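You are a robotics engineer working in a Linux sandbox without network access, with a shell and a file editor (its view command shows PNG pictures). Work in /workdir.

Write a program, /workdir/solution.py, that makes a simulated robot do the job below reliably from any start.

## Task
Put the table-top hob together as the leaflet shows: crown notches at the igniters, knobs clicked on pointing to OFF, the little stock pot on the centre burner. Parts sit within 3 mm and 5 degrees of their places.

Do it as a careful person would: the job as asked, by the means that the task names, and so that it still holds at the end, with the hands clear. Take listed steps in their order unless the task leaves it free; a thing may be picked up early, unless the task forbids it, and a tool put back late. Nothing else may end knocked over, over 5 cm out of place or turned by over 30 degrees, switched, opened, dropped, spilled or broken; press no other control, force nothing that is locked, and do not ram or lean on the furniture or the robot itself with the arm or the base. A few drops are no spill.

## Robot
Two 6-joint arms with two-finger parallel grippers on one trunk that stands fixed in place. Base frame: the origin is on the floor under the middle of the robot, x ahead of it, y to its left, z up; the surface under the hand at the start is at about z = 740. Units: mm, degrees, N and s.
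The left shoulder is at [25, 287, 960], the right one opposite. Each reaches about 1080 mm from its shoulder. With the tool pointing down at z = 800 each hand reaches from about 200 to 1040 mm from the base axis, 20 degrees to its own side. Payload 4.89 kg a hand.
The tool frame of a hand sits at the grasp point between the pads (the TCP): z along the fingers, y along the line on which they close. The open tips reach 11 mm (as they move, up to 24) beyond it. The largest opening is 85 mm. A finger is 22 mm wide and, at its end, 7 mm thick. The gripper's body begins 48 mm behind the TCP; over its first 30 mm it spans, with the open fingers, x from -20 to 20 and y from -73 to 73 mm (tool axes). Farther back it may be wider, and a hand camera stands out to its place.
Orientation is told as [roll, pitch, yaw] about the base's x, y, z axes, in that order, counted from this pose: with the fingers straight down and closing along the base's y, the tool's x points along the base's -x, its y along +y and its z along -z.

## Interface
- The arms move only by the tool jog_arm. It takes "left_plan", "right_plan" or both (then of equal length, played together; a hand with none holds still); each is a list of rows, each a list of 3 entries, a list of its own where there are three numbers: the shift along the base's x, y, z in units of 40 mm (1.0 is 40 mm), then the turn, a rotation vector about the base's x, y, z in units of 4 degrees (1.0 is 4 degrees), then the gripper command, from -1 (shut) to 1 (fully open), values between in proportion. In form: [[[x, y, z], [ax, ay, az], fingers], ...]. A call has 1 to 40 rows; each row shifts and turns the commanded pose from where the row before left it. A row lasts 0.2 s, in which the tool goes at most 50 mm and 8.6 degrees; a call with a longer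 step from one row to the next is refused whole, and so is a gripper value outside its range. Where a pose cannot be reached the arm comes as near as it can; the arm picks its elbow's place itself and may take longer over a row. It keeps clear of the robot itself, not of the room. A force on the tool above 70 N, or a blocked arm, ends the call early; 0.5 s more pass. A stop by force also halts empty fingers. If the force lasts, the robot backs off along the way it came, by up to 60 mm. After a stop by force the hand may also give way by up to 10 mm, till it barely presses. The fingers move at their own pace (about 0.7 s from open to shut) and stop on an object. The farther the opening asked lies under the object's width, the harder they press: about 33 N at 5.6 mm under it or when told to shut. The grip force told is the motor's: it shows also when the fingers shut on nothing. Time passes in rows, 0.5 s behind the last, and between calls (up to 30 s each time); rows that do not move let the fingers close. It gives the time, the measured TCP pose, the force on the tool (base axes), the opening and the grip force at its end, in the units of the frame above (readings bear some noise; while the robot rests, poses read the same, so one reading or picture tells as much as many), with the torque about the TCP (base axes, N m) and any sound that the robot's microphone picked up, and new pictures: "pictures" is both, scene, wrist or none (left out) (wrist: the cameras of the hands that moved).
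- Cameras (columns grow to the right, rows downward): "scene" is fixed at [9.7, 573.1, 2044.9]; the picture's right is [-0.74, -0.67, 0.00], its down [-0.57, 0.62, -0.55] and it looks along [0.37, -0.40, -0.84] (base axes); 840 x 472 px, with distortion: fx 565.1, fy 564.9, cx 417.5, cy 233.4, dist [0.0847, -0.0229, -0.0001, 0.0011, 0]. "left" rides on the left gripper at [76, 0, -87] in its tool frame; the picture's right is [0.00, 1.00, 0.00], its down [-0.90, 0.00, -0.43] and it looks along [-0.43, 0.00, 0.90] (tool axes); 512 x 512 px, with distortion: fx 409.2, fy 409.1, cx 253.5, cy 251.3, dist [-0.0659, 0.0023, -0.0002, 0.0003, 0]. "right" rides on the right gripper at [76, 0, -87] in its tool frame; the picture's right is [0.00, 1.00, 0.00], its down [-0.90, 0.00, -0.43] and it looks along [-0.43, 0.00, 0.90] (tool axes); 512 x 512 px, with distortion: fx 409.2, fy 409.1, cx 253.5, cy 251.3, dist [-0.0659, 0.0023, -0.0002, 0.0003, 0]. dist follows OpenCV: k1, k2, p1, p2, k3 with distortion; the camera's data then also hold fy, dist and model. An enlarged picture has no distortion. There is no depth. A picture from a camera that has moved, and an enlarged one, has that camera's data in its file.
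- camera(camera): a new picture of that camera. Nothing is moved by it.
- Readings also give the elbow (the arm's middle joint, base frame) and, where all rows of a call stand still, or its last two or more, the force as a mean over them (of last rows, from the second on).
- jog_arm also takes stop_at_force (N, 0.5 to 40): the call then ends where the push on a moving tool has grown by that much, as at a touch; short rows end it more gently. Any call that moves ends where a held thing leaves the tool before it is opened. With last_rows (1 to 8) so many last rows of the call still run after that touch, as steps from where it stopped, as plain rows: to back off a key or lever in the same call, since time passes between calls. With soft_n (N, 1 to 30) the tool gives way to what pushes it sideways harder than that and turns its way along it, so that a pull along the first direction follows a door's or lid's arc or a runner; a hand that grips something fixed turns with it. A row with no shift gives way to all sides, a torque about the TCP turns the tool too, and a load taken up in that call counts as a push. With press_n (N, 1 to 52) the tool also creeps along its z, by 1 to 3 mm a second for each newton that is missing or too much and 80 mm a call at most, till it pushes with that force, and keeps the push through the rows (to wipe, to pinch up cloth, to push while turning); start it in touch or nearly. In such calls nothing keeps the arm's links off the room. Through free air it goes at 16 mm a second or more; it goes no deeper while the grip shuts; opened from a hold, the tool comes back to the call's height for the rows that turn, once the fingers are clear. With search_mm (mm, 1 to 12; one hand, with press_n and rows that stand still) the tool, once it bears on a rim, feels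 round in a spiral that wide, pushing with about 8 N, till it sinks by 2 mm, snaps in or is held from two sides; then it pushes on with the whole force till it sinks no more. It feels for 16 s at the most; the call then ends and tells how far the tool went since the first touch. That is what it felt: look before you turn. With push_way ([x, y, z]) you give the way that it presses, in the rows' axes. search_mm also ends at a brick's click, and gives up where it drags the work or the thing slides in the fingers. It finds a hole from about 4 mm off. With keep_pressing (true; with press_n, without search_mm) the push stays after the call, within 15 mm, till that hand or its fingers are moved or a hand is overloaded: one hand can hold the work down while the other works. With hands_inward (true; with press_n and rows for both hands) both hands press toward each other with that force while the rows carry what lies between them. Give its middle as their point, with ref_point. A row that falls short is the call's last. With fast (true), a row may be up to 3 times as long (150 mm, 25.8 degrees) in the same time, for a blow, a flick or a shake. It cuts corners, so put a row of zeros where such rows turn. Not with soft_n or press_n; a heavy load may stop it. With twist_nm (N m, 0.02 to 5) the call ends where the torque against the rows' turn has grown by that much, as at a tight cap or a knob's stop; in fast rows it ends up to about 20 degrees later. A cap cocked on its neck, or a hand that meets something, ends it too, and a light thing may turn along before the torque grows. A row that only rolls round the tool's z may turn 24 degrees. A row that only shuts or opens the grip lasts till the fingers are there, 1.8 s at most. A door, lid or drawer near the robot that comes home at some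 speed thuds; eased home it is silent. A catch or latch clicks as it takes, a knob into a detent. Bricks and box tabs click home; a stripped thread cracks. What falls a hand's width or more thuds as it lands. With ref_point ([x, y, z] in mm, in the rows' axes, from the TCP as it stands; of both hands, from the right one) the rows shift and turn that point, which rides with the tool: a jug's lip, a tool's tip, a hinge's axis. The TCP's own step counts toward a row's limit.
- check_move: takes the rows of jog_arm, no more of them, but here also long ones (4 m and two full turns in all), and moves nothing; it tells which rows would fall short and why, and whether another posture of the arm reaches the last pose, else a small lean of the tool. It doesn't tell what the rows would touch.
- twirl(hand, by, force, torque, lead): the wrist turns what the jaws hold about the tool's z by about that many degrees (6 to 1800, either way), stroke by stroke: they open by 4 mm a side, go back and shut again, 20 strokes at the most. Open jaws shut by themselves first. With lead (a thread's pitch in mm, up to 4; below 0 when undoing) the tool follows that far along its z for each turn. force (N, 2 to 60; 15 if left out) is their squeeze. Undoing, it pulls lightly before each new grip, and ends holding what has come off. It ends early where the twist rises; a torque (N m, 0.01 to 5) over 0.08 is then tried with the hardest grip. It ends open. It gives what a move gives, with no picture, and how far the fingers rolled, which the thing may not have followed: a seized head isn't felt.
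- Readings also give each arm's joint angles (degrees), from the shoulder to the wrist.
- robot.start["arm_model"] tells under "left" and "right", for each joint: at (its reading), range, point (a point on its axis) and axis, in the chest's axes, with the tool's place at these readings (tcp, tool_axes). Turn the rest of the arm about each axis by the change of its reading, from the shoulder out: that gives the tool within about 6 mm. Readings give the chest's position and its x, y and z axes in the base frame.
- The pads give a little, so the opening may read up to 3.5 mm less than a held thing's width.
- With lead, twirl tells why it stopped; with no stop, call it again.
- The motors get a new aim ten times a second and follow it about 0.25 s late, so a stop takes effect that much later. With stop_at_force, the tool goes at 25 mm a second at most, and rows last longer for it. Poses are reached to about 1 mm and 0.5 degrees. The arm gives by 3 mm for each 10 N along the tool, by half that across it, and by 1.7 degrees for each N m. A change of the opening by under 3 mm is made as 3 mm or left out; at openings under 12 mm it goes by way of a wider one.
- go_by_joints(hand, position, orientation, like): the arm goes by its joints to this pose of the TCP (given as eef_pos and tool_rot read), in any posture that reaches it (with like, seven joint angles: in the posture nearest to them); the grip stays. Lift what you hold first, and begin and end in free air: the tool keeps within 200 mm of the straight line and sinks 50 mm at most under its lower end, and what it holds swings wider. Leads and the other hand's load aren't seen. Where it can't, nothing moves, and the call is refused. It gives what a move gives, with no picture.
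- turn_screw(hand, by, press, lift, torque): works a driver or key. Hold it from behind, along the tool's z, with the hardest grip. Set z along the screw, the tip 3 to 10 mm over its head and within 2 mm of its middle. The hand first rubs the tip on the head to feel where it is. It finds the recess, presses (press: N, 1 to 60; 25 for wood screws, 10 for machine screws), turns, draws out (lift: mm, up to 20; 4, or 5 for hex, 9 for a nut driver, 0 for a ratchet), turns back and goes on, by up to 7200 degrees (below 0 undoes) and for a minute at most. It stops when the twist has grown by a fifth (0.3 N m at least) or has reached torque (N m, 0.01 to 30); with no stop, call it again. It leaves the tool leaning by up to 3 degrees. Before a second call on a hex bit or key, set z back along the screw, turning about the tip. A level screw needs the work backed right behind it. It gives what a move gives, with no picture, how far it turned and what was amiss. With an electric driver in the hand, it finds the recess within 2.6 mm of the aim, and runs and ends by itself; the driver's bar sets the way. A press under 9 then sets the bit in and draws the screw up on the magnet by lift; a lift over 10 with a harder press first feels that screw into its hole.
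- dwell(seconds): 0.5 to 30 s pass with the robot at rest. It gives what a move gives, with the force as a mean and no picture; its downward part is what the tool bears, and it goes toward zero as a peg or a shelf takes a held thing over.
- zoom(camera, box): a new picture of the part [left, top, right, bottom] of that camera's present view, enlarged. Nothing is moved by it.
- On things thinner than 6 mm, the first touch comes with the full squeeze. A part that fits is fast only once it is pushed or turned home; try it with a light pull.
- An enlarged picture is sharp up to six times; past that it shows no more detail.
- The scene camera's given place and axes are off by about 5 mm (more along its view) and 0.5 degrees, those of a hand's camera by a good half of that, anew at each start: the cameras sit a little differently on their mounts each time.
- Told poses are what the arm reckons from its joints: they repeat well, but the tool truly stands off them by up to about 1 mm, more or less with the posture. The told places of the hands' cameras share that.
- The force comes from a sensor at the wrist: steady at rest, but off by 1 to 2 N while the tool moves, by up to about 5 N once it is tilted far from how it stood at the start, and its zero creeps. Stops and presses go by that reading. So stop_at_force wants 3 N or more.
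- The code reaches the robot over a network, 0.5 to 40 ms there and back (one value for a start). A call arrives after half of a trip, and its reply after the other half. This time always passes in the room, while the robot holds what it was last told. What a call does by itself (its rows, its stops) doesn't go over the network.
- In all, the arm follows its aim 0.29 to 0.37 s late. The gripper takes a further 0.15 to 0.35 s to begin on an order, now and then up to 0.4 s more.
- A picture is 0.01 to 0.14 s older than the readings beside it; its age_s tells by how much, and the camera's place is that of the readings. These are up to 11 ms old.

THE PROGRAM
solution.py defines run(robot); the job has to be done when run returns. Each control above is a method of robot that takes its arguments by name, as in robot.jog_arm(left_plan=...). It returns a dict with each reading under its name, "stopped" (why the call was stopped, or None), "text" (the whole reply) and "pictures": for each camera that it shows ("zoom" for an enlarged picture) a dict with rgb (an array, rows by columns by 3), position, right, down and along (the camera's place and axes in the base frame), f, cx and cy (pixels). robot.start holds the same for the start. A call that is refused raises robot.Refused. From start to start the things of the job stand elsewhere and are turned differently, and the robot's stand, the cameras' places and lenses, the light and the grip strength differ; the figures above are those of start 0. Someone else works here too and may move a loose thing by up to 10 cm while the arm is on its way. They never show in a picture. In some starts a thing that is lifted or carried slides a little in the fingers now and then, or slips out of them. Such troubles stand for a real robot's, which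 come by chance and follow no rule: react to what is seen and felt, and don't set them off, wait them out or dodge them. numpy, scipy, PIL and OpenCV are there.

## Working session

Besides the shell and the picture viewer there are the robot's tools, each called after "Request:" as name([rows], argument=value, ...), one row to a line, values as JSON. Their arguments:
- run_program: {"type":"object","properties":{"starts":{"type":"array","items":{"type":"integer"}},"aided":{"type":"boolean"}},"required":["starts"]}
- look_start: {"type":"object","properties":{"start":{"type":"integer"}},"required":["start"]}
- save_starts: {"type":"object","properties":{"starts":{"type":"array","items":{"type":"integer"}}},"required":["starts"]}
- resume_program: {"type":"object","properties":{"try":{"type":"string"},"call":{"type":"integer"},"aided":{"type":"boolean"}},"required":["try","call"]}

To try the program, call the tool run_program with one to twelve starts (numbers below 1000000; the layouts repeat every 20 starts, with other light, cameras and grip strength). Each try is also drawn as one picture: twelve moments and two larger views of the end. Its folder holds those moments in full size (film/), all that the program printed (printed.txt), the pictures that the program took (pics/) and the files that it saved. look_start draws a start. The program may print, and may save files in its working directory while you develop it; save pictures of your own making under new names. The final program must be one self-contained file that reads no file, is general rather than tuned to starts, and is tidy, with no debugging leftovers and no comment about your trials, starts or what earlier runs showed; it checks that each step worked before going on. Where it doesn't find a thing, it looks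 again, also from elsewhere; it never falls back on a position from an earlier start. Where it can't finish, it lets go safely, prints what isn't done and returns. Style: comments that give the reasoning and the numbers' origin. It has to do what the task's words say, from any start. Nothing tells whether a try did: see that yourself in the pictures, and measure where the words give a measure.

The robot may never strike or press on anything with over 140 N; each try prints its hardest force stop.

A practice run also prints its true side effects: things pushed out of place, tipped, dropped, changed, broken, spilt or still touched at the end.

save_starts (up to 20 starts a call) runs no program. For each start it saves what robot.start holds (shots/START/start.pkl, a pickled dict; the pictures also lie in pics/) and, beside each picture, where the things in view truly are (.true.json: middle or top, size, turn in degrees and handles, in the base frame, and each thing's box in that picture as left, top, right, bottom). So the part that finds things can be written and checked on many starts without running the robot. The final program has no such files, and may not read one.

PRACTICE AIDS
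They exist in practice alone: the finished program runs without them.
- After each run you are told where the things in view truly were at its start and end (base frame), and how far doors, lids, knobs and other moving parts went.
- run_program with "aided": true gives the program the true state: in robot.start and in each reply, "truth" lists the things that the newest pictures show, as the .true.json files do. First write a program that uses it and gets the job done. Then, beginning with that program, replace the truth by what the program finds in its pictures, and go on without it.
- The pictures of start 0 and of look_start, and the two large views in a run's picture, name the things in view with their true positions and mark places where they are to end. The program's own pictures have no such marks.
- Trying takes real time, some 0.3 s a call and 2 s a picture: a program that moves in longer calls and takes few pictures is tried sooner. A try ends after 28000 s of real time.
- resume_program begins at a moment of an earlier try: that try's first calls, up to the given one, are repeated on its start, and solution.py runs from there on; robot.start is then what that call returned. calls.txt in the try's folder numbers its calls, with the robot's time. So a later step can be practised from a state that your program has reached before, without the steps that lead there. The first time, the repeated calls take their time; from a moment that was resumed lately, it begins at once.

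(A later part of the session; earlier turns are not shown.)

```bash
cd /workdir; cat src/d_arm.py src/g_work.py
```

```text
# ---------------------------------------------------------------- the arms
# A hand's frame lies at the TCP and is the one its tool_rot tells: z runs up the gripper, y along
# the closing line, and the camera stands out toward -x.

LENS = pose((-76, 0, 87), pitch=-25.5) @ pose(yaw=90, roll=180)  # the camera in the hand's frame
FULL = 85.0  # widest opening
STILL = (np.zeros(3), np.zeros(3))


class Hitch(Exception):
    """A step didn't go as it was meant to."""


def tip_depth(opening):
    """How far the tips reach past the TCP: 11 mm when open, and they swing on 57.5 mm links."""
    return np.sqrt(57.5**2 - (opening / 2 - 5.6) ** 2) - 33.2


def hand_boxes(opening):
    """The fingers and the rest of the gripper as boxes (x, y and z ranges)."""
    half, tip = opening / 2, -tip_depth(opening)
    finger = [((-11, 11), (half, half + 7), (tip, tip + 38)),  # pad
              ((-7.5, 7.5), (half + 7, half + 14), (tip + 7, tip + 40)),  # its back
              ((-15, 15), (half - 1, half + 33), (tip + 38, tip + 62)),  # knuckle
              ((-20, 20), (half, max(half + 33, 62)), (tip + 46, 95))]  # links
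    other = [(x, (-y[1], -y[0]), z) for x, y, z in finger]
    body = [((-20, 20), (-45, 45), (48, 150)), ((-38, 54), (-38, 38), (70, 150))]
    return finger + other, body + [((-96, -38), (-15, 15), (68, 110))]  # and the camera


@functools.cache
def hand_points(opening, step):
    """Points on the gripper's surface, step mm apart at the tips and farther apart higher up."""
    points = []
    for box in sum(hand_boxes(opening), []):
        across = step if box[2][0] < 0 else 2.5 * step
        axes = [np.linspace(low, high, 2 + int((high - low) / size))
                for (low, high), size in zip(box, (across, across, 3 * across))]
        block = grid(*axes)
        points.append(block[(np.abs(block[:, :, None] - np.array(box)) < 1e-6).any((1, 2))])
    return np.vstack(points)


def viewpoint(point, distance, yaw, tilt):
    """The hand's pose that aims its camera at the point, tilted from straight down."""
    return pose(point, yaw, -tilt) @ pose((0, 0, distance), yaw=90, roll=180) @ inverse(LENS)


class Arm:
    """One arm with its camera. Every move is reckoned from the measured pose."""

    def __init__(self, robot, side):
        self.robot, self.side = robot, side
        self.sign = 1 if side == "left" else -1
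        self.mount = np.eye(4)  # how the camera sits off its told place
        self.hob = None  # where this arm finds the hob; the two differ by up to a millimetre
        self.order = FULL  # the opening asked for
        self.load = None  # the thing in the fingers
        self.held = None  # and its pose in the hand's frame
        self.take_in(robot.start)
        model = robot.start["arm_model"][side]
        point, axis = np.array(model["point"]), np.array(model["axis"])
        flat = point - np.outer(point @ axis[1], axis[1])  # the joints in the arm's own plane
        self.base = np.array(robot.start["chest position"]) + point[0]
        self.offset = (point[6] - point[0]) @ axis[1]
        self.links = np.linalg.norm(flat[[3, 4, 6]] - flat[[1, 3, 4]], axis=1)
        self.hand = np.linalg.norm(model["tcp"] - point[6]) + 100  # 100 mm to the wrist's centre
        self.links[2] = np.linalg.norm(np.cross(point[6] - point[5], axis[6]))

    def take_in(self, reply):
        roll, pitch, yaw = reply[self.side + "_tool_rot"]
        self.at = pose(reply[self.side + "_eef_pos"], yaw, pitch, roll)
        self.opening = reply[self.side + "_grip_width"]
        self.reply = reply
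        return reply

    def posture(self, where):
        """For the elbow-up posture: heading of the arm's plane, wrist roll, and spare reach."""
        wrist = where[:3, 3] + self.hand * where[:3, 2] - self.base
        radius = max(np.hypot(*wrist[:2]), abs(self.offset) + 1)
        heading = np.arctan2(wrist[1], wrist[0]) - np.arcsin(self.offset / radius)
        across = np.array([-np.sin(heading), np.cos(heading), 0])
        outward = np.cross(across, where[:3, 2])
        outward /= np.linalg.norm(outward)
        stretch = np.linalg.norm(wrist - self.links[2] * outward - self.offset * across)
        roll = np.arctan2(-outward @ where[:3, 1], outward @ where[:3, 0])
        # Under 170 mm the elbow is folded to its stop.
        return np.degrees(heading), np.degrees(roll), min(self.links[:2].sum() - stretch, stretch - 170)

    def reaches(self, where, spare=8.0):
        """The last joint ends at 175 degrees, and a nearly straight elbow moves badly."""
        _, roll, left_over = self.posture(where)
        return abs(roll) < 162 and left_over > spare

    def spin(self, start, end):
        """The turn about the vertical between two poses, the way round that the wrist can go."""
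        return sum(self.posture(end)[:2]) - sum(self.posture(start)[:2])

    def steps(self, start, end, stride):
        """Poses along a straight line, eased in and out."""
        spin = self.spin(start, end)
        rest = turn_between(start, pose(yaw=-spin) @ end)
        way = end[:3, 3] - start[:3, 3]
        rows = max(np.linalg.norm(way) / stride, (abs(spin) + np.linalg.norm(rest)) / 8.0)
        count = int(np.ceil(rows)) + (2 if rows > 1 else 0) or 1
        pace = np.minimum(np.minimum(np.arange(count), np.arange(count)[::-1]) + 1, 3)
        poses = []
        for share in np.cumsum(pace) / pace.sum():
            where = pose(yaw=share * spin) @ nudge(np.r_[0, 0, 0, share * rest]) @ start
            where[:3, 3] = start[:3, 3] + share * way
            poses.append(where)
        return poses

    def jog(self, rows, **options):
        plan = [[[float(v) / 40 for v in shift], [float(v) / 4 for v in turn],
                 float(np.clip(2 * self.order / FULL - 1, -1, 1))] for shift, turn in rows]
        return self.take_in(self.robot.jog_arm(**{self.side + "_plan": plan}, pictures="none", **options))

    def feel(self, *targets, stride=45.0, **options):
        """Through these poses in turn. Returns why it was stopped, or None."""
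        poses = [self.at]
        for target in targets:
            # A row of rest, since the arm runs 0.3 s behind and would cut the corner.
            poses += self.steps(poses[-1], target, stride) + [target]
        rows = [(b[:3, 3] - a[:3, 3], turn_between(a, b)) for a, b in zip(poses, poses[1:])]
        for first in range(0, len(rows), 40):
            stopped = self.jog(rows[first:first + 40], **options)["stopped"]
            if stopped:
                return stopped
        return None

    def move(self, *targets, **options):
        """The same where nothing should be in the way."""
        stopped = self.feel(*targets, **options)
        if stopped or np.linalg.norm(self.at[:3, 3] - targets[-1][:3, 3]) > 6:
            raise Hitch(stopped or "the hand fell short")

    def grip(self, opening):
        self.order = opening
        self.jog([STILL] * 2)

    def picture(self, point, radius):
        """An enlarged picture that shows radius mm around the point, with the fingers masked."""
        lens = self.robot.start["pictures"][self.side]
        x, y, depth = apply(inverse(self.at @ LENS @ self.mount), point)
        side = lens["rgb"].shape[0]
        half = np.clip(lens["f"] * radius / max(depth, 1.0), side / 12, side / 2)  # sharp to 6 times
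        middle = np.array([lens["cx"], lens["cy"]]) + lens["f"] * np.array([x, y]) / max(depth, 1.0)
        corner = np.round(np.clip(middle - half, 0, side - int(2 * half))).astype(int)
        box = [int(v) for v in (*corner, *(corner + int(2 * half)))]
        view = View(self.robot.zoom(camera=self.side, box=box)["pictures"]["zoom"], self.mount)
        for ranges in hand_boxes(self.opening)[0]:
            view.cover(apply(self.at, grid(*ranges)))
        return view

    def close_up(self, kind, where):
        """At 4 to 5 pixels a millimetre, which is as true as the shapes are."""
        return self.picture(apply(where, (0, 0, kind.shape.top / 2)), max(55, 1.2 * kind.shape.radius))


# ---------------------------------------------------------------- planning a grip

ROOM = 11.0  # how much wider than a part the fingers come down over it
SLACK = 5.0  # and how much they open to let it go
HOVER = 28.0  # height over its seat from which a part is lined up


def grip_pose(kind, spot, yaw, lean):
    """The hand in the part's frame. Leaning lowers a corner of the pads, so the tips go up."""
    rise = 8 * abs(np.sin(np.radians(lean)))
    return pose(yaw=yaw) @ pose(np.add(spot, (0, 0, rise)), pitch=lean) @ pose((0, 0, tip_depth(kind.width)))


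def hover_pose(kind, hand):
    """Over the seat and a little beyond it, so that the camera sees it past the part."""
    return shifted(hand, (0, 0, HOVER) + pose(yaw=yaw_of(hand))[:3, 0] * (0 if kind.large else kind.shape.radius))


def rate_grips(bench, arm, kind, where, lean, thing, opening):
    """The grips with which this arm gets at a part standing there: (spot, yaw, merit, hand)."""
    points = np.vstack([hand_points(round(kind.width + extra), 3) for extra in (0, opening)])
    grips = []
    for spot in kind.spots:
        for yaw in kind.yaws:
            hand = where @ grip_pose(kind, spot, yaw, lean)
            needed = [hand, shifted(hand, (0, 0, 130 if kind is POT else 80))]
            if not all(map(arm.reaches, needed + [hover_pose(kind, hand)] * (opening == SLACK))):
                continue
            cloud = apply(hand, points)
            gap = bench.gaps(cloud, thing, 1.0).min()
            if gap > -1 and cloud[:, 2].min() > TABLE - 0.5:
                # The tips always end close over something, so room at the sides is judged 6 mm higher.
                room = bench.gaps(cloud + (0, 0, 6), thing, 6.0).min()
                grips.append((spot, yaw, 4 * gap + room - abs(arm.posture(hand)[1]) / 90, hand))
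    return grips


Plan = collections.namedtuple("Plan", "merit arm thing grip seat turn")


def plans(bench, things, seat, lean):
    """Every way to bring one of the things to the seat in one go."""
    kind = seat.kind
    for arm in bench.arms:
        puts = rate_grips(bench, arm, kind, arm.hob @ seat.at, lean, things[0], SLACK)
        for thing in things if puts else ():
            for spot, yaw, merit, hand in rate_grips(bench, arm, kind, thing.at, lean, thing, ROOM):
                # The camera should see a crown's notch, and look across a grate.
                merit -= 2 * np.cos(np.radians(yaw)) * (kind.period == 360) + 3 * (spot[0] > 0) + abs(lean) / 4
                for put_spot, put_yaw, put_merit, put in puts:
                    if put_spot == spot and (put_yaw - yaw) % (kind.period or 1) == 0:
                        yield Plan(merit + put_merit - abs(arm.spin(hand, put)) / 90, arm, thing,
                                   grip_pose(kind, spot, yaw, lean), seat, put_yaw - yaw)


def relay_seats(bench, thing):
    """The free spots on the panel where a small part can wait for a new grip."""
    rim = Shape().circle(thing.kind.shape.radius, 5).points
    return [Seat("relay", thing.kind, *spot[:3, 3]) for spot in RELAYS
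            if not thing.kind.large and bench.gaps(apply(bench.hob @ spot, rim), thing).min() > 2]


def choose_plan(bench, things, seat):
    """An upright hand if it reaches; else a small lean, a change of hands, or a greater lean."""
    waiting = any(apart(things[0].at, bench.hob @ spot) < 10 for spot in RELAYS)
    relays = [] if waiting else relay_seats(bench, things[0])
    for targets, leans in (([seat], [0]), ([seat], [-10, 10]), (relays, [0]), (relays, [-10, 10, -20, 20]),
                           ([seat] + relays, [-20, 20, -30, 30])):
        options = [plan for target in targets for lean in leans for plan in plans(bench, things, target, lean)]
        if options:
            return max(options, key=lambda plan: plan.merit)
    raise Hitch("there is no way to grip it")


# ---------------------------------------------------------------- picking and placing


def pick(bench, arm, thing, grip):
    kind = thing.kind
    arm.order = kind.width + ROOM
    bench.travel(arm, thing.at @ grip @ pose((0, 0, 60)))
    view = arm.close_up(kind, thing.at)
    where, support = fit(kind.shape, thing.at, [view], (2, 2, 0.2, 0.2, 0.2, 1.5 * bool(kind.period)), 2.5)
    if support < SURE or colour_share(kind, view, where) < 0.4:
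        raise Hitch("it isn't where it was")
    thing.at, hand = where, where @ grip
    # Two stages: the second makes up for what the first was off by.
    arm.move(hand @ pose((0, 0, 14)), stride=5, stop_at_force=6)
    arm.feel(hand, stride=4, stop_at_force=6)
    if np.linalg.norm(arm.at[:3, 3] - hand[:3, 3]) > 2.5:
        raise Hitch("the fingers met something")
    arm.grip(0)
    arm.load, arm.held = thing, inverse(arm.at) @ thing.at
    if abs(arm.opening - kind.width) > 3:
        let_go(arm)
        raise Hitch("the grip isn't of the right width")
    arm.move(shifted(arm.at, (0, 0, 30)), stride=8)
    look_at_load(arm)


def holding(arm):
    return arm.load is not None and arm.opening > max(0.8, arm.load.kind.width - 6)


def look_at_load(arm):
    """Finds how the part sits in the fingers now: it may have sagged or slid."""
    if not holding(arm):
        raise Hitch("it slipped out")
    kind, expected = arm.load.kind, arm.at @ arm.held
    view = arm.close_up(kind, expected)
    tips = arm.at @ pose((0, 0, 5 - tip_depth(kind.width)))
    turns = grid(span(8, 2), span(16, 2), [0]) if kind.large else grid(span(5, 5), span(20, 5), [0])
    poses = [tips @ nudge(np.r_[0, 0, 0, turn]) @ inverse(tips) @ expected for turn in turns]
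    shifts = grid(span(8, 1), [0], span(6, 1)) @ arm.at[:3, :3].T
    scores = scan(kind.shape, view, poses, shifts, 1.5)
    turn, shift = np.unravel_index(scores.argmax(), scores.shape)
    loose = (1, 1, 0.7, 1.5, 1.5, 1.5 * bool(kind.period))
    kept, slid = (fit(kind.shape, start, [view], loose) for start in (expected, shifted(poses[turn], shifts[shift])))
    where, support = slid if slid[1] > kept[1] + 0.06 else kept
    if support < 0.8 * SURE:
        raise Hitch("it can't be made out in the fingers")
    arm.held = inverse(arm.at) @ where


def sight_seat(arm, seat):
    """The seat's pose as this same camera sees it now, so that its errors cancel with the load's."""
    where = arm.hob @ seat.at
    if seat.landmark is None:
        return where
    shape = Shape().add(seat.landmark).add(arm.load.kind.shape, inverse(where) @ arm.at @ arm.held, edges=False)
    view = arm.picture(where[:3, 3], max(55, 1.2 * seat.landmark.radius))
    seen, support = fit(shape, where, [view], (1.5, 1.5, 0.1, 0, 0, 0), 2.0)
    if support < 0.8 * SURE:
        raise Hitch("its seat doesn't look right")
    return seen


def put(bench, arm, seat, turn):
    def hand_for(where):
        return where @ pose(yaw=turn) @ inverse(arm.held)

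    hover = hover_pose(seat.kind, hand_for(arm.hob @ seat.at))
    bench.travel(arm, bench.lifted(arm, hover, hover, 8)[0])
    look_at_load(arm)
    hand = hand_for(sight_seat(arm, seat))
    fingers = apply(hand, hand_points(round(seat.kind.width), 3))
    if not arm.reaches(hand, 0) or bench.gaps(fingers, arm.load, 1.0).min() < -2.5:
        raise Hitch("it has slid too far in the fingers")
    bench.travel(arm, shifted(hand, (0, 0, HOVER)))
    for height in (19, 12):
        arm.move(shifted(hand, (0, 0, height)), stride=5, stop_at_force=6)
    sink(arm, seat.kind, hand)
    let_go(arm)


def sink(arm, kind, hand):
    """Lowers the part till its seat bears it."""
    below = shifted(hand, (0, 0, -3))
    arm.feel(below, stride=2, stop_at_force=4)
    if arm.at[2, 3] > hand[2, 3] + 1.2:
        # It stands on a lead-in: push a little harder, and give way sideways.
        arm.feel(shifted(arm.at, (0, 0, below[2, 3] - arm.at[2, 3])), stride=1.5, stop_at_force=10, soft_n=2)
    if kind is KNOB:
        arm.jog([STILL] * 10, press_n=32)
    elif arm.at[2, 3] > hand[2, 3] + 2 and not kind.large:
        arm.jog([STILL] * 3, press_n=10, search_mm=4, push_way=[0, 0, -1])
    if arm.at[2, 3] > hand[2, 3] + 2.5:
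        raise Hitch("it doesn't sink into its seat")


def let_go(arm):
    arm.load.at, arm.load = arm.at @ arm.held, None
    arm.grip(arm.opening + SLACK + 1)
    arm.move(arm.at @ pose((0, 0, 25)), stride=8)


def fault(arm, thing, seat):
    """What is wrong with the way the part sits, or None. The limits are a little under the task's."""
    off = inverse(arm.hob @ seat.at) @ thing.at
    if thing.support < SURE:
        return "it isn't on its seat"
    if np.hypot(*off[:2, 3]) > 2.7 or abs(off[2, 3]) > 2:
        return "it sits off its place"
    if tilt_of(off) > 4 or abs(wrap(yaw_of(off), seat.kind.period or 1)) > 4:
        return "it sits askew"
    return None


def fit_part(bench, seat):
    kind, tried = seat.kind, None
    for _ in range(8):
        arm = None
        try:
            bench.search([kind], tried.at[:3, 3] if tried else None)
            things = [tried] if tried in bench.things else bench.loose(kind)
            if not things:
                return False
            plan = choose_plan(bench, things, seat)
            arm, tried = plan.arm, plan.thing
            pick(bench, arm, tried, plan.grip)
            put(bench, arm, plan.seat, plan.turn)
            problem = fault(bench.measure(arm, tried), tried, plan.seat)
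            if problem:
                raise Hitch(problem)
            if plan.seat is seat:
                seat.thing = tried
                return True
        except Hitch as hitch:
            print(f"{seat.name}: {hitch}")
            return False
    return False


def run(robot):
    bench = Bench(robot)
    bench.find_hob()
    for arm in bench.arms:
        bench.calibrate(arm)
    bench.search([seat.kind for seat in bench.seats])
    for seat in bench.seats:
        if not fit_part(bench, seat):
            break
    bench.park(bench.busy)
```

```bash
cd /workdir; cat src/c_vision.py src/e_find.py
```

```text
# ---------------------------------------------------------------- seeing


class View:
    """An enlarged (so undistorted) picture, with the camera's corrected pose."""

    def __init__(self, picture, mount, blocked=None):
        self.rgb = picture["rgb"].astype(np.float32)
        self.size = np.array(self.rgb.shape[1::-1])
        self.f, self.centre = picture["f"], np.array([picture["cx"], picture["cy"]])
        self.told = np.eye(4)
        axes = np.column_stack([picture[key] for key in ("right", "down", "along")])
        self.told[:3, :3] = Rotation.from_matrix(axes).as_matrix()
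        self.told[:3, 3] = picture["position"]
        self.pose = self.told @ mount
        self.smooth = cv2.GaussianBlur(self.rgb, (0, 0), 0.9)
        self.blocked = np.zeros(self.rgb.shape[:2], np.uint8) if blocked is None else blocked
        self.maps = {}

    def project(self, points, camera=None):
        local = apply(inverse(self.pose if camera is None else camera), points)
        return self.f * local[..., :2] / np.maximum(local[..., 2:], 1.0) + self.centre

    def on_level(self, pixels, z):
        """The points at height z that these pixels show."""
        rays = np.c_[(pixels - self.centre) / self.f, np.ones(len(pixels))] @ self.pose[:3, :3].T
        return self.pose[:3, 3] + rays * (z - self.pose[2, 3]) / np.minimum(rays[:, 2:], -0.1)

    def scale(self, point):
        """Pixels per mm at that point."""
        return self.f / max(apply(inverse(self.pose), point)[2], 1.0)

    def cover(self, points):
        """Marks the outline of these points as hidden, with 3 pixels to spare."""
        hull = cv2.convexHull(np.clip(self.project(points), -9999, 9999).astype(np.int32))
        cv2.fillConvexPoly(self.blocked, hull, 1)
        cv2.polylines(self.blocked, [hull], True, 1, 7)

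    def shows(self, pixels):
        inside = ((pixels > 3) & (pixels < self.size - 4)).all(-1)
        col, row = np.moveaxis(np.where(inside[..., None], pixels, 0).astype(int), -1, 0)
        return inside & (self.blocked[row, col] == 0)

    def sample(self, pixels):
        return cv2.remap(self.smooth, pixels.astype(np.float32), None, cv2.INTER_LINEAR,
                         borderMode=cv2.BORDER_REPLICATE)

    def edges_of(self, shape, where):
        """The shape's edge points that this picture shows: their indices, pixels and normals."""
        pixels = self.project(apply(where, shape.points))
        keep = self.shows(pixels) & shape.seen_from(apply(inverse(where), self.pose[:3, 3]))
        way = self.project(apply(where, shape.points + 0.1 * shape.tangents)) - pixels
        normals = way[:, ::-1] * [1, -1] / (np.linalg.norm(way, axis=1, keepdims=True) + 1e-9)
        return np.flatnonzero(keep), pixels[keep], normals[keep]

    def crossings(self, pixels, normals, reach):
        """Edges met along each normal within reach pixels: offsets and strengths (0 to 1)."""
        offsets = span(reach + 2, 1.0)
        strip = self.sample(pixels[:, None] + normals[:, None] * offsets[:, None])
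        slope = np.linalg.norm(strip[:, 2:] - strip[:, :-2], axis=2) / 2
        before, at, after = slope[:, :-2], slope[:, 1:-1], slope[:, 2:]
        peak = (at > before) & (at >= after)
        fine = 0.5 * (before - after) / np.minimum(before - 2 * at + after, -1e-6)
        # Contrast counts against the brightness there, so that black on dark felt is an edge too.
        contrast = at / (strip[:, 2:-2].mean(2) + 40)
        return offsets[2:-2] + np.clip(fine, -0.5, 0.5), peak * contrast**2 / (contrast**2 + 0.05**2)

    def edge_maps(self, spread):
        """For each of 8 directions, how strong an edge of that direction lies within spread pixels."""
        if spread not in self.maps:
            blur = max(0.9, 0.45 * spread)
            image = np.log(cv2.GaussianBlur(self.rgb, (0, 0), blur) + 25)
            dx = cv2.Sobel(image, cv2.CV_32F, 1, 0) * (blur / 8)
            dy = cv2.Sobel(image, cv2.CV_32F, 0, 1) * (blur / 8)
            cos2, sin2 = (dx * dx - dy * dy).sum(2), (2 * dx * dy).sum(2)
            power = np.hypot(cos2, sin2) + 1e-9
            strength = power / (power + 0.035**2)
            disc = cv2.getStructuringElement(cv2.MORPH_ELLIPSE, (2 * spread + 1,) * 2)
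            maps = []
            for angle in np.arange(8) * np.pi / 4:
                match = np.maximum(cos2 * np.cos(angle) + sin2 * np.sin(angle), 0) / power
                maps.append(cv2.dilate(np.round(250 * match**3 * strength).astype(np.uint8), disc))
            self.maps[spread] = np.array(maps)
        return self.maps[spread]


def scan(shape, view, poses, shifts, step, most=70):
    """Edge match (0 to 1) of the shape for each of the poses with each of the shifts."""
    maps = view.edge_maps(int(0.55 * step * view.scale(poses[0][:3, 3])))
    free = np.pad(view.blocked[1:-1, 1:-1] == 0, 1).ravel()
    to_camera = inverse(view.pose)
    moves = (to_camera[:3, :3] @ shifts.T).astype(np.float32)
    some = shape.thinned(2 * most)
    scores = np.zeros((len(poses), len(shifts)), np.float32)
    for score, where in zip(scores, poses):
        seen = some.seen_from(apply(inverse(where), view.pose[:3, 3]))
        points = apply(where, some.points[seen])
        way = view.project(points + some.tangents[seen] @ where[:3, :3].T) - view.project(points)
        bins = np.round(np.arctan2(-way[:, 0], way[:, 1]) * 8 / np.pi).astype(int) % 8
        x, y, depth = apply(to_camera, points).T.astype(np.float32)[..., None] + moves[:, None]
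        scale = np.float32(view.f) / depth
        col = np.clip(x * scale + np.float32(view.centre[0] + 0.5), 0, view.size[0] - 1).astype(np.int32)
        row = np.clip(y * scale + np.float32(view.centre[1] + 0.5), 0, view.size[1] - 1).astype(np.int32)
        index = row * np.int32(view.size[0]) + col
        shown = free[index]
        total = (maps.ravel()[index + bins[:, None] * free.size] * shown).sum(0) / 250
        # What is out of sight doesn't count against a place, as long as half of the shape shows.
        score[:] = total / np.maximum(shown.sum(0), max(0.5 * len(points), 1))
    return scores


def fit(shape, where, views, loose, reach=1.5, mount_loose=(0,) * 6):
    """Pulls the shape's edges onto those in the pictures.

    loose tells how far the pose may give along and about the shape's own axes (mm, degrees), and
    reach how far off its edges may be at first. With mount_loose the camera's place on the hand
    gives too, and the views are corrected. Returns the pose and the share of edges found.
    """
    loose = np.r_[loose, mount_loose].astype(float)
    axes = np.eye(12)[loose > 0]
    hold = np.diag(loose[loose > 0] ** -2)
    start, cameras, change = where, [view.pose for view in views], np.zeros(len(axes))

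    def pixels_at(view, camera, points, change):
        full = change @ axes
        return view.project(apply(start @ nudge(full[:6]), points), camera @ nudge(full[6:]))

    for widths in ((1.0, 0.7, 0.5, 0.35), (0.35, 0.25, 0.15, 0.1, 0.0, 0.0, 0.0)):
        base, sights = change.copy(), []
        for view, camera in zip(views, cameras):
            index, pixels, normals = view.edges_of(shape, where)
            if len(index) < 12:
                continue
            pixel_reach = reach * view.scale(where[:3, 3])
            moved = [pixels_at(view, camera, shape.points[index], base + 0.01 * axis)
                     for axis in np.eye(len(axes))]
            slopes = ((np.array(moved) - pixels) * normals).sum(2).T / 0.01
            found = view.crossings(pixels, normals, 2 * widths[0] * pixel_reach + 3)
            sights.append((slopes, pixel_reach, *found))
        if not sights:
            return start, 0.0
        for width in widths:
            matrix, pull, hits = hold.copy(), -hold @ change, []
            for slopes, pixel_reach, offsets, strengths in sights:
                sigma = max(width * pixel_reach, 0.8)
                misses = offsets - (slopes @ (change - base))[:, None]
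                weights = strengths * np.exp(-0.5 * (misses / sigma) ** 2)
                hits.append((strengths * (np.abs(misses) < 1.3)).max(1))
                # The 0.15 lets an edge that isn't there count as missing.
                weights /= (weights.sum(1, keepdims=True) + 0.15) * sigma**2
                matrix += slopes.T @ (weights.sum(1)[:, None] * slopes)
                pull += slopes.T @ (weights * misses).sum(1)
            change = change + np.linalg.solve(matrix, pull)
        where = start @ nudge((change @ axes)[:6])
        for view, camera in zip(views, cameras):
            view.pose = camera @ nudge((change @ axes)[6:])
    return where, float(np.concatenate(hits).mean())


# ---------------------------------------------------------------- finding the parts


def coloured(rgb, colour):
    """Which pixels could be of that colour. Brass and steel are white where they mirror a lamp."""
    red, green, blue = np.moveaxis(rgb, -1, 0)
    if colour == "felt":
        return (green > 1.08 * red) & (green > 1.15 * blue) & (green > 25)
    warm = red > 0.93 * green
    if colour == "black":
        return warm & (red < 90) & (blue > 0.33 * red)
    if colour == "brass":
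        return warm & (red > 40) & ((blue < 0.42 * red) | (red > 200))
    return warm & (red > 55) & (blue > 0.52 * red)


def colour_share(kind, view, where, shifts=np.zeros((1, 3))):
    """For each shift, the share of the part's top that has the right colour."""
    if kind.colour is None:
        return np.ones(len(shifts))
    pixels = view.project(apply(where, kind.skin[::4]) + shifts[:, None])
    col, row = np.moveaxis(np.clip(pixels + 0.5, 0, view.size - 1).astype(int), -1, 0)
    shown = view.shows(pixels)
    right = coloured(view.smooth, kind.colour)[row, col] & shown
    return (right.sum(1) + 0.5) / (shown.sum(1) + 0.5)


def leanings(most):
    """Upright, and leaning every way in steps of some 10 degrees."""
    return [nudge(np.r_[0, 0, 0, pose(yaw=way)[:3, 0] * tilt]) for tilt in np.arange(0, most + 1, 10)
            for way in np.linspace(0, 360, 1 + int(0.55 * tilt), endpoint=False)]


def candidates(kind, view, places, step, count):
    """The best few of these places for an upright part, roughly posed."""
    places = places[view.shows(view.project(places))]
    if not len(places):
        return []
    middle = places.mean(0)
    turn = {KNOB: 30}.get(kind, 4 if kind.large else 360)
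    poses = [pose(middle, yaw) for yaw in np.arange(0, 180, turn)]
    shares = colour_share(kind, view, poses[0], places - middle)
    places, shares = places[shares > 0.4], shares[shares > 0.4]
    scores = scan(kind.shape, view, poses, places - middle, step) * shares
    best, found = scores.max(0), []
    while len(found) < count and best.max(initial=0) > 0.25:
        index = best.argmax()
        found.append(shifted(poses[scores[:, index].argmax()], places[index] - middle))
        best[np.hypot(*(places - places[index])[:, :2].T) < 0.6 * kind.shape.radius] = 0
    return found


def refine(kind, rough, views, slack):
    """The pose of a part that is within slack mm of rough, however it is turned or leans."""
    middle = pose((0, 0, kind.shape.top / 2))
    centre = (rough @ middle)[:3, 3]
    step = max(slack / 3, 1.0 / views[0].scale(centre))
    shifts = grid(span(slack, step), span(slack, step), span(slack, 1.5 * step))
    if kind.large:
        leans, yaws = [np.eye(4)], yaw_of(rough) + span(4, 1)
    else:
        leans, yaws = leanings(30), np.arange(0, 180, 15) if kind is KNOB else [yaw_of(rough)]
    poses = [pose(centre) @ lean @ pose(yaw=yaw) @ inverse(middle) for lean in leans for yaw in yaws]
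    scores = sum(scan(kind.shape, view, poses, shifts, step) for view in views)
    best = scores.max(1)
    tries = []
    for index in {best[:len(yaws)].argmax(), *np.argsort(-best)[:2]}:
        where = shifted(poses[index], shifts[scores[index].argmax()])
        give = 2 if kind.large else 4
        loose = (step, step, step, give, give, give if kind.period else 0)
        tries.append(fit(kind.shape, where, views, loose, max(step, 1.5)))
    # Most parts lie flat, so a lean has to show in the edges.
    where, support = max(tries, key=lambda tried: tried[1] - 0.002 * tilt_of(tried[0]))
    if kind.shape.key:
        poses = [where @ pose(yaw=yaw) for yaw in np.arange(0, 360, 100 / kind.shape.radius / 2)]
        scores = sum(scan(kind.shape.key, view, poses, np.zeros((1, 3)), 0.8) for view in views)
        where, support = fit(kind.shape, poses[scores.argmax()], views, (1, 1, 1, 2, 2, 3), 1.0)
    return where, support * min(1.0, 1.4 * np.mean([colour_share(kind, view, where) for view in views]))


def felt_patches(view):
    """The trays, as far as this picture shows them; their 4 mm rims are taken in."""
    mask = (coloured(view.smooth, "felt") & (view.blocked == 0)).astype(np.uint8)
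    mask = cv2.morphologyEx(mask, cv2.MORPH_OPEN, np.ones((5, 5), np.uint8))
    patches = []
    for contour in cv2.findContours(mask, cv2.RETR_EXTERNAL, cv2.CHAIN_APPROX_SIMPLE)[0]:
        if cv2.contourArea(contour) > 3000:
            corners = view.on_level(contour[:, 0], TABLE + TRAY)[:, None, :2] + grid((-4, 4), (-4, 4))
            hull = cv2.convexHull(corners.reshape(-1, 2).astype(np.float32))
            patches.append(Shape().slab(cv2.approxPolyDP(hull, 1.0, True)[:, 0], TABLE + TRAY + 1))
    return patches
```

```bash
cd /workdir; cat src/f_bench.py dev/hooks.py
```

```text
# ---------------------------------------------------------------- the bench

SURE = 0.45  # share of a part's edges that has to show; a wrong or missing part stays well under it
RELAYS = [pose((PANEL, side * PITCH / 2, 0)) for side in (1, -1)]  # bare panel between the spindles
# Middles of the patches of table that are searched, in the hob's frame, the likely ones first.
PATCHES = [(0, 400), (250, 400), (240, 100), (260, -300), (-20, -430),
           (0, 130), (0, -130), (0, 650), (300, 650), (300, -520), (-20, -600)]


class Thing:
    def __init__(self, kind, at, support):
        self.kind, self.at, self.support = kind, at, support


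def locate(arm, kind, rough, views, slack):
    """As refine, but a part that may well lie flat on the table, a tray or the hob is taken to."""
    where, support = refine(kind, rough, views, slack)
    levels = arm.hob[2, 3] - np.array([0, PLATE - TRAY, PLATE])
    flat = pose((*where[:2, 3], levels[np.abs(levels - where[2, 3]).argmin()]), yaw_of(where))
    if tilt_of(where) < 7 and abs(flat[2, 3] - where[2, 3]) < 3:
        flat, flat_support = fit(kind.shape, flat, views, (1, 1, 0.3, 0, 0, bool(kind.period)))
        if flat_support > 0.85 * support:
            return flat, support
    return where, support


class Bench:
    """Knows what is where, and takes the hands about without touching any of it."""

    def __init__(self, robot):
        self.arms = [Arm(robot, "left"), Arm(robot, "right")]
        self.seats = seats()
        self.hob_shape, self.leaflet = hob_shape(), leaflet_shape()
        self.hob = None
        self.things, self.trays = [], []
        self.busy = None  # the arm that is out over the table

    def loose(self, kind):
        fitted = [seat.thing for seat in self.seats]
        return [thing for thing in self.things if thing.kind is kind and thing not in fitted]

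    def lacking(self, kind):
        return sum(seat.kind is kind and not seat.thing for seat in self.seats) - len(self.loose(kind))

    def gaps(self, points, but=None, most=30.0):
        """How far each point is from everything except the table."""
        shapes = [(self.hob_shape, self.hob), (self.leaflet, self.hob)]
        shapes += [(tray, np.eye(4)) for tray in self.trays]
        shapes += [(thing.kind.shape, thing.at) for thing in self.things if thing is not but]
        return np.min([shape.gaps(apply(inverse(where), points), most) for shape, where in shapes], 0)

    def places(self, centre, radius, step):
        """A grid of points that lie on the table, the trays or the hob."""
        places = grid(span(radius, step), span(radius, step), [TABLE]) + (*centre[:2], 0)
        for tray in self.trays:
            places[tray.gaps(places) < 0, 2] = TABLE + TRAY
        x, y, _ = apply(inverse(self.hob), places).T
        places[(-178 < x) & (x < 112) & (np.abs(y) < 250), 2] = TABLE + PLATE
        return places[(x < 380) | (np.abs(y) > 250)]  # the leaflet's drawings aren't parts

    # ------------------------------------------------------------ getting about

    def lifted(self, arm, start, end, margin):
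        """Both poses, raised till the hand and its load pass between them with margin mm to spare."""
        points = hand_points(round(max(arm.opening, arm.order)), 8)
        if arm.load:
            shape = arm.load.kind.shape
            underside = shape.thinned(150).points * (1, 1, 0)
            points = np.vstack([points, apply(arm.held, underside)])
        for level in min(start[2, 3], end[2, 3]) + np.arange(0, 300, 6):
            ends = [shifted(where, (0, 0, max(0, level - where[2, 3]))) for where in (start, end)]
            swept = np.vstack([apply(where, points) for where in [ends[0]] + arm.steps(*ends, 15)])
            if swept[:, 2].min() > TABLE + margin and self.gaps(swept, arm.load, margin).min() >= margin:
                break
        return ends

    def travel(self, arm, target):
        """Up, across and down. A load is carried low and gently, in case it should slip."""
        if self.busy not in (None, arm):
            self.park(self.busy)
        self.busy = arm
        margin, stride = (25, 45) if not arm.load else (12, 20 if arm.load.kind.large else 30)
        path = [where for where, end in zip(self.lifted(arm, arm.at, target, margin), (arm.at, target))
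                if where[2, 3] > end[2, 3] + 0.5]
        arm.move(*path, target, stride=stride)

    def park(self, arm):
        """Beside the arm's own shoulder, 230 mm over the tallest thing and out of the other's way."""
        target = pose(arm.base + (370, 140 * arm.sign, 160))
        if self.hob is None:
            arm.move(target)
        else:
            self.travel(arm, target)
        self.busy = None

    def viewpoints(self, arm, point, distance):
        """One steep look at the point, and a second from at least 30 degrees off with a free view."""
        options = []
        for yaw, tilt in grid(np.arange(0, 360, 20), np.arange(10, 51, 5)):
            where = viewpoint(point, distance, yaw, tilt)
            if arm.reaches(where, 25):
                options.append((tilt + 0.05 * abs(arm.posture(where)[1]), where))
        chosen = []
        for _, where in sorted(options, key=lambda option: option[0]):
            eye = where @ LENS
            if chosen and eye[:3, 2] @ (chosen[0] @ LENS)[:3, 2] > np.cos(np.radians(32)):
                continue
            sight = point + np.outer(np.linspace(0.25, 1, 20), eye[:3, 3] - point)
            if self.gaps(apply(where, hand_points(FULL, 8))).min() >= 30 and self.gaps(sight).min() > 15:
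                chosen.append(where)
            if len(chosen) == 2:
                return chosen
        return None

    def observer(self, point, distance, arm=None):
        """An arm that can see the point twice (the given one or else the nearer), and from where."""
        for choice in sorted(self.arms, key=lambda a: (a is not arm, np.linalg.norm(a.base - point))):
            looks = self.viewpoints(choice, point, distance)
            if looks:
                return choice, looks
        raise Hitch("no hand can look there")

    def look_from(self, arm, where):
        arm.order = FULL
        self.travel(arm, where)

    # ------------------------------------------------------------ the hob and the cameras

    def find_hob(self):
        arm = self.arms[0]
        self.park(self.arms[1])
        # From 540 mm the camera takes in 600 mm of table; the first look is straight ahead.
        for x, y in ((600, 70), (600, -150), (600, 300), (800, 70), (450, 70)):
            middle = np.array([x, y, TABLE + PLATE])
            arm.move(viewpoint(middle, 540, 0, 15 if x < 700 else 30))
            view = arm.picture(middle, 999)
            poses = [pose(middle, yaw) for yaw in span(24, 3)]
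            shifts = grid(span(250, 4), span(250, 4), [0])
            scores = scan(self.hob_shape, view, poses, shifts, 4, 100)
            turn, shift = np.unravel_index(scores.argmax(), scores.shape)
            where, support = fit(self.hob_shape, shifted(poses[turn], shifts[shift]), [view],
                                 (5, 5, 5, 0.3, 0.3, 2), 5)
            if support > 0.7:
                self.hob, self.busy = where, arm
                return
        raise Hitch("the hob is nowhere in sight")

    def calibrate(self, arm):
        """Finds how the camera really sits on the hand, from looks at the hob from all round."""
        views = []
        # Turning round shows the camera's shift, and the looks at both ends show the hob's yaw.
        for y, yaw, tilt in ((-120, -25, 30), (0, -10, 45), (0, 55, 30), (140, 0, 10), (100, -85, 35),
                             (0, -140, 20)):
            point = apply(self.hob, (-50, y * arm.sign, 0))
            where = viewpoint(point, 330, yaw * arm.sign, tilt)
            if arm.reaches(where):
                self.look_from(arm, where)
                views.append(arm.picture(point, 150))
        mount_loose, hob = (3, 3, 3, 0.4, 0.4, 0.4), self.hob
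        for reach in (5, 2):
            hob, support = fit(self.hob_shape, hob, views, (5, 5, 5, 0.2, 0.2, 1), reach, mount_loose)
        if support < 0.6:
            raise Hitch("the looks at the hob don't agree")
        # Pictures leave the height open by 2 mm, as much as the tips have to spare: so touch the panel.
        spot = hob @ RELAYS[arm.sign < 0] @ pose((0, 0, tip_depth(0)))
        arm.order = 0
        self.travel(arm, shifted(spot, (0, 0, 10)))
        if arm.feel(shifted(spot, (0, 0, -6)), stride=1.5, stop_at_force=3):
            hob = shifted(hob, (0, 0, np.clip(arm.at[2, 3] - spot[2, 3], -3, 3)))
        arm.move(shifted(spot, (0, 0, 40)))
        arm.hob = self.hob = fit(self.hob_shape, hob, views, (2, 2, 0, 0.1, 0.1, 1), 2, mount_loose)[0]
        arm.mount = inverse(views[0].told) @ views[0].pose

    # ------------------------------------------------------------ the parts

    def survey(self, centre, radius, distance=420):
        """Looks for loose parts round the centre, and measures each in two close-ups."""
        arm, looks = self.observer(centre, distance)
        self.look_from(arm, looks[0])
        wide = arm.picture(centre, 1.3 * radius)
        self.trays += felt_patches(wide)
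        guesses = []
        for kind in dict.fromkeys(seat.kind for seat in self.seats if not seat.thing):
            if self.lacking(kind) > 0:
                step = 5 if kind.large else 2.5
                places = self.places(centre, radius, step)
                for thing in self.things:
                    if thing.kind is kind or not thing.kind.large:
                        places = places[np.hypot(*(places - thing.at[:3, 3])[:, :2].T) > 12]
                guesses += [(kind, where) for where in candidates(kind, wide, places, step, self.lacking(kind))]
        if not guesses:
            return
        views = [[arm.close_up(*guess)] for guess in guesses]
        self.look_from(arm, looks[1])
        found = []
        for (kind, where), pair in zip(guesses, views):
            pair.append(arm.close_up(kind, where))
            found.append(Thing(kind, *locate(arm, kind, where, pair, 7 if kind.large else 5)))
        for thing in sorted(found, key=lambda thing: -thing.support):
            if thing.support > SURE and self.lacking(thing.kind) > 0 and not self.taken(thing):
                self.things.append(thing)

    def taken(self, new):
        """Whether a known part already stands where this one seems to be."""
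        return any(apart(new.at, old.at) < 0.8 * (new.kind.shape.radius + old.kind.shape.radius) / 2
                   for old in self.things
                   if old.kind.large == new.kind.large and abs(old.at[2, 3] - new.at[2, 3]) < 12)

    def search(self, kinds, near=None):
        """Round the place where a part was last known, then patch by patch till none is lacking."""
        patches = [(apply(self.hob, (x, y, TRAY - PLATE * (x > 120 or abs(y) > 250))), 220) for x, y in PATCHES]
        for distance in (420, 340):
            for centre, radius in ([(near, 140)] if near is not None else []) + patches:
                if not any(self.lacking(kind) > 0 for kind in kinds):
                    return
                with contextlib.suppress(Hitch):
                    self.survey(centre, radius, distance)

    def measure(self, arm, thing):
        """The pose of a part that was just put down, from two looks."""
        kind = thing.kind
        arm, looks = self.observer(apply(thing.at, (0, 0, kind.shape.top / 2)), 380 if kind.large else 260, arm)
        views = []
        for where in looks:
            self.look_from(arm, where)
            views.append(arm.close_up(kind, thing.at))
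        thing.at, thing.support = refine(kind, thing.at, views, 4)
        return arm


# ======== development hooks (not part of the solution)
import sys, time, pickle, traceback, os
np.set_printoptions(precision=2, suppress=True, linewidth=200)
_LOG = open("log.txt", "w", buffering=1)
_T = {"t": 0.0, "n": 0, "calls": 0, "bench": None}
def _log(*a): print(f"[{_T['calls']} {_T['t']:.0f}s]", *a, file=_LOG)
def _p(w): return f"{w[:3,3].round(2)} y{yaw_of(w):.1f} t{tilt_of(w):.1f}"
def _h(w): return _p(inverse(_T["bench"].hob) @ w) if _T["bench"].hob is not None else _p(w)
_print = print
def print(*a, **k):
    _print(*a, **k)
    if "file" not in k: _log("PRINT", *a)
_binit = Bench.__init__
def _bi(self, robot): _binit(self, robot); _T["bench"] = self
Bench.__init__ = _bi
_jog = Arm.jog
def _j(self, rows, **o):
    r = _jog(self, rows, **o); _T["t"] = r["t"]; _T["calls"] += 1
    extra = [l[:200] for l in r["text"].split("\n") if l and not l.startswith(("left_", "right_", "chest", "t:"))]
    if o or extra or not np.any([np.abs(np.r_[x]).max() for x in rows]):
        _log("  jog", self.side, len(rows), o, _h(self.at), "F", r[self.side + "_contact_force"], "w", self.opening, extra)
    return r
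Arm.jog = _j
_pic = Arm.picture
def _pc(self, point, radius):
    v = _pic(self, point, radius); _T["calls"] += 1; v.n = _T["calls"]
    os.makedirs("v", exist_ok=True)
    cv2.imwrite(f"v/{v.n}.png", v.rgb[..., ::-1].astype(np.uint8))
    pickle.dump(dict(f=v.f, centre=v.centre, told=v.told, mount=self.mount, at=self.at, opening=self.opening, hob=self.hob, side=self.side, held=self.held, load=self.load and self.load.kind.name), open(f"v/{v.n}.pkl", "wb"))
    return v
Arm.picture = _pc
_fit = fit
def fit(shape, where, views, loose, *a, **k):
    w, s = _fit(shape, where, views, loose, *a, **k)
    who = sys._getframe(1).f_code.co_name
    if who not in ("refine",):
        d = inverse(where) @ w
        _log("  fit", who, [v.n for v in views], _h(w), "d", d[:3, 3].round(2), turn_between(np.eye(4), d).round(1), f"s{s:.2f}")
    return w, s
_refine = refine
def refine(kind, rough, views, slack):
    w, s = _refine(kind, rough, views, slack)
    _log("  refine", kind.name, [v.n for v in views], _h(rough), "->", _h(w), f"s{s:.2f}")
    return w, s
_cal = Bench.calibrate
def _c(self, arm):
    _cal(self, arm); _log("CAL", arm.side, arm.hob[:3, 3].round(2), turn_between(np.eye(4), arm.hob).round(2), arm.mount[:3, 3].round(2))
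Bench.calibrate = _c
_sur = Bench.survey
def _s(self, centre, *a):
    n = list(self.things); _log("SURVEY", apply(inverse(self.hob), centre).round(), a)
    try: _sur(self, centre, *a)
    except Hitch as h: _log("  survey hitch", h); raise
    for t in self.things:
        if t not in n: _log("  FOUND", t.kind.name, _h(t.at), f"s{t.support:.2f}")
Bench.survey = _s
_cp = choose_plan
def choose_plan(bench, things, seat):
    t = time.process_time(); p = _cp(bench, things, seat)
    _log("PLAN", seat.name, "->", p.seat.name, p.arm.side, _h(p.thing.at), "grip", _p(p.grip), "turn", p.turn, f"merit {p.merit:.1f} cpu {time.process_time()-t:.1f}")
    return p
_lal = look_at_load
def look_at_load(arm):
    old = arm.held; _lal(arm); d = arm.held @ inverse(old)
    _log("  held", _p(arm.held), "moved", (arm.held - old)[:3, 3].round(2), turn_between(old, arm.held).round(1))
_sink = sink
def sink(arm, kind, hand, *a):
    _log("  goal", _h(hand), "now off", (arm.at - hand)[:3, 3].round(2), turn_between(hand, arm.at).round(1))
    try: _sink(arm, kind, hand, *a)
    finally: _log("  SUNK", kind.name, "off", (arm.at - hand)[:3, 3].round(2), turn_between(hand, arm.at).round(1))
_fault = fault
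def fault(arm, thing, seat):
    f = _fault(arm, thing, seat); _log("RESULT", seat.name, _p(inverse(arm.hob @ seat.at) @ thing.at), f"s{thing.support:.2f}", f); return f
_run = run
def run(robot):
    try: _run(robot)
    except Exception:
        _log(traceback.format_exc()); raise
    finally: _print(f"t {_T['t']:.0f} cpu {time.process_time():.0f}")
```

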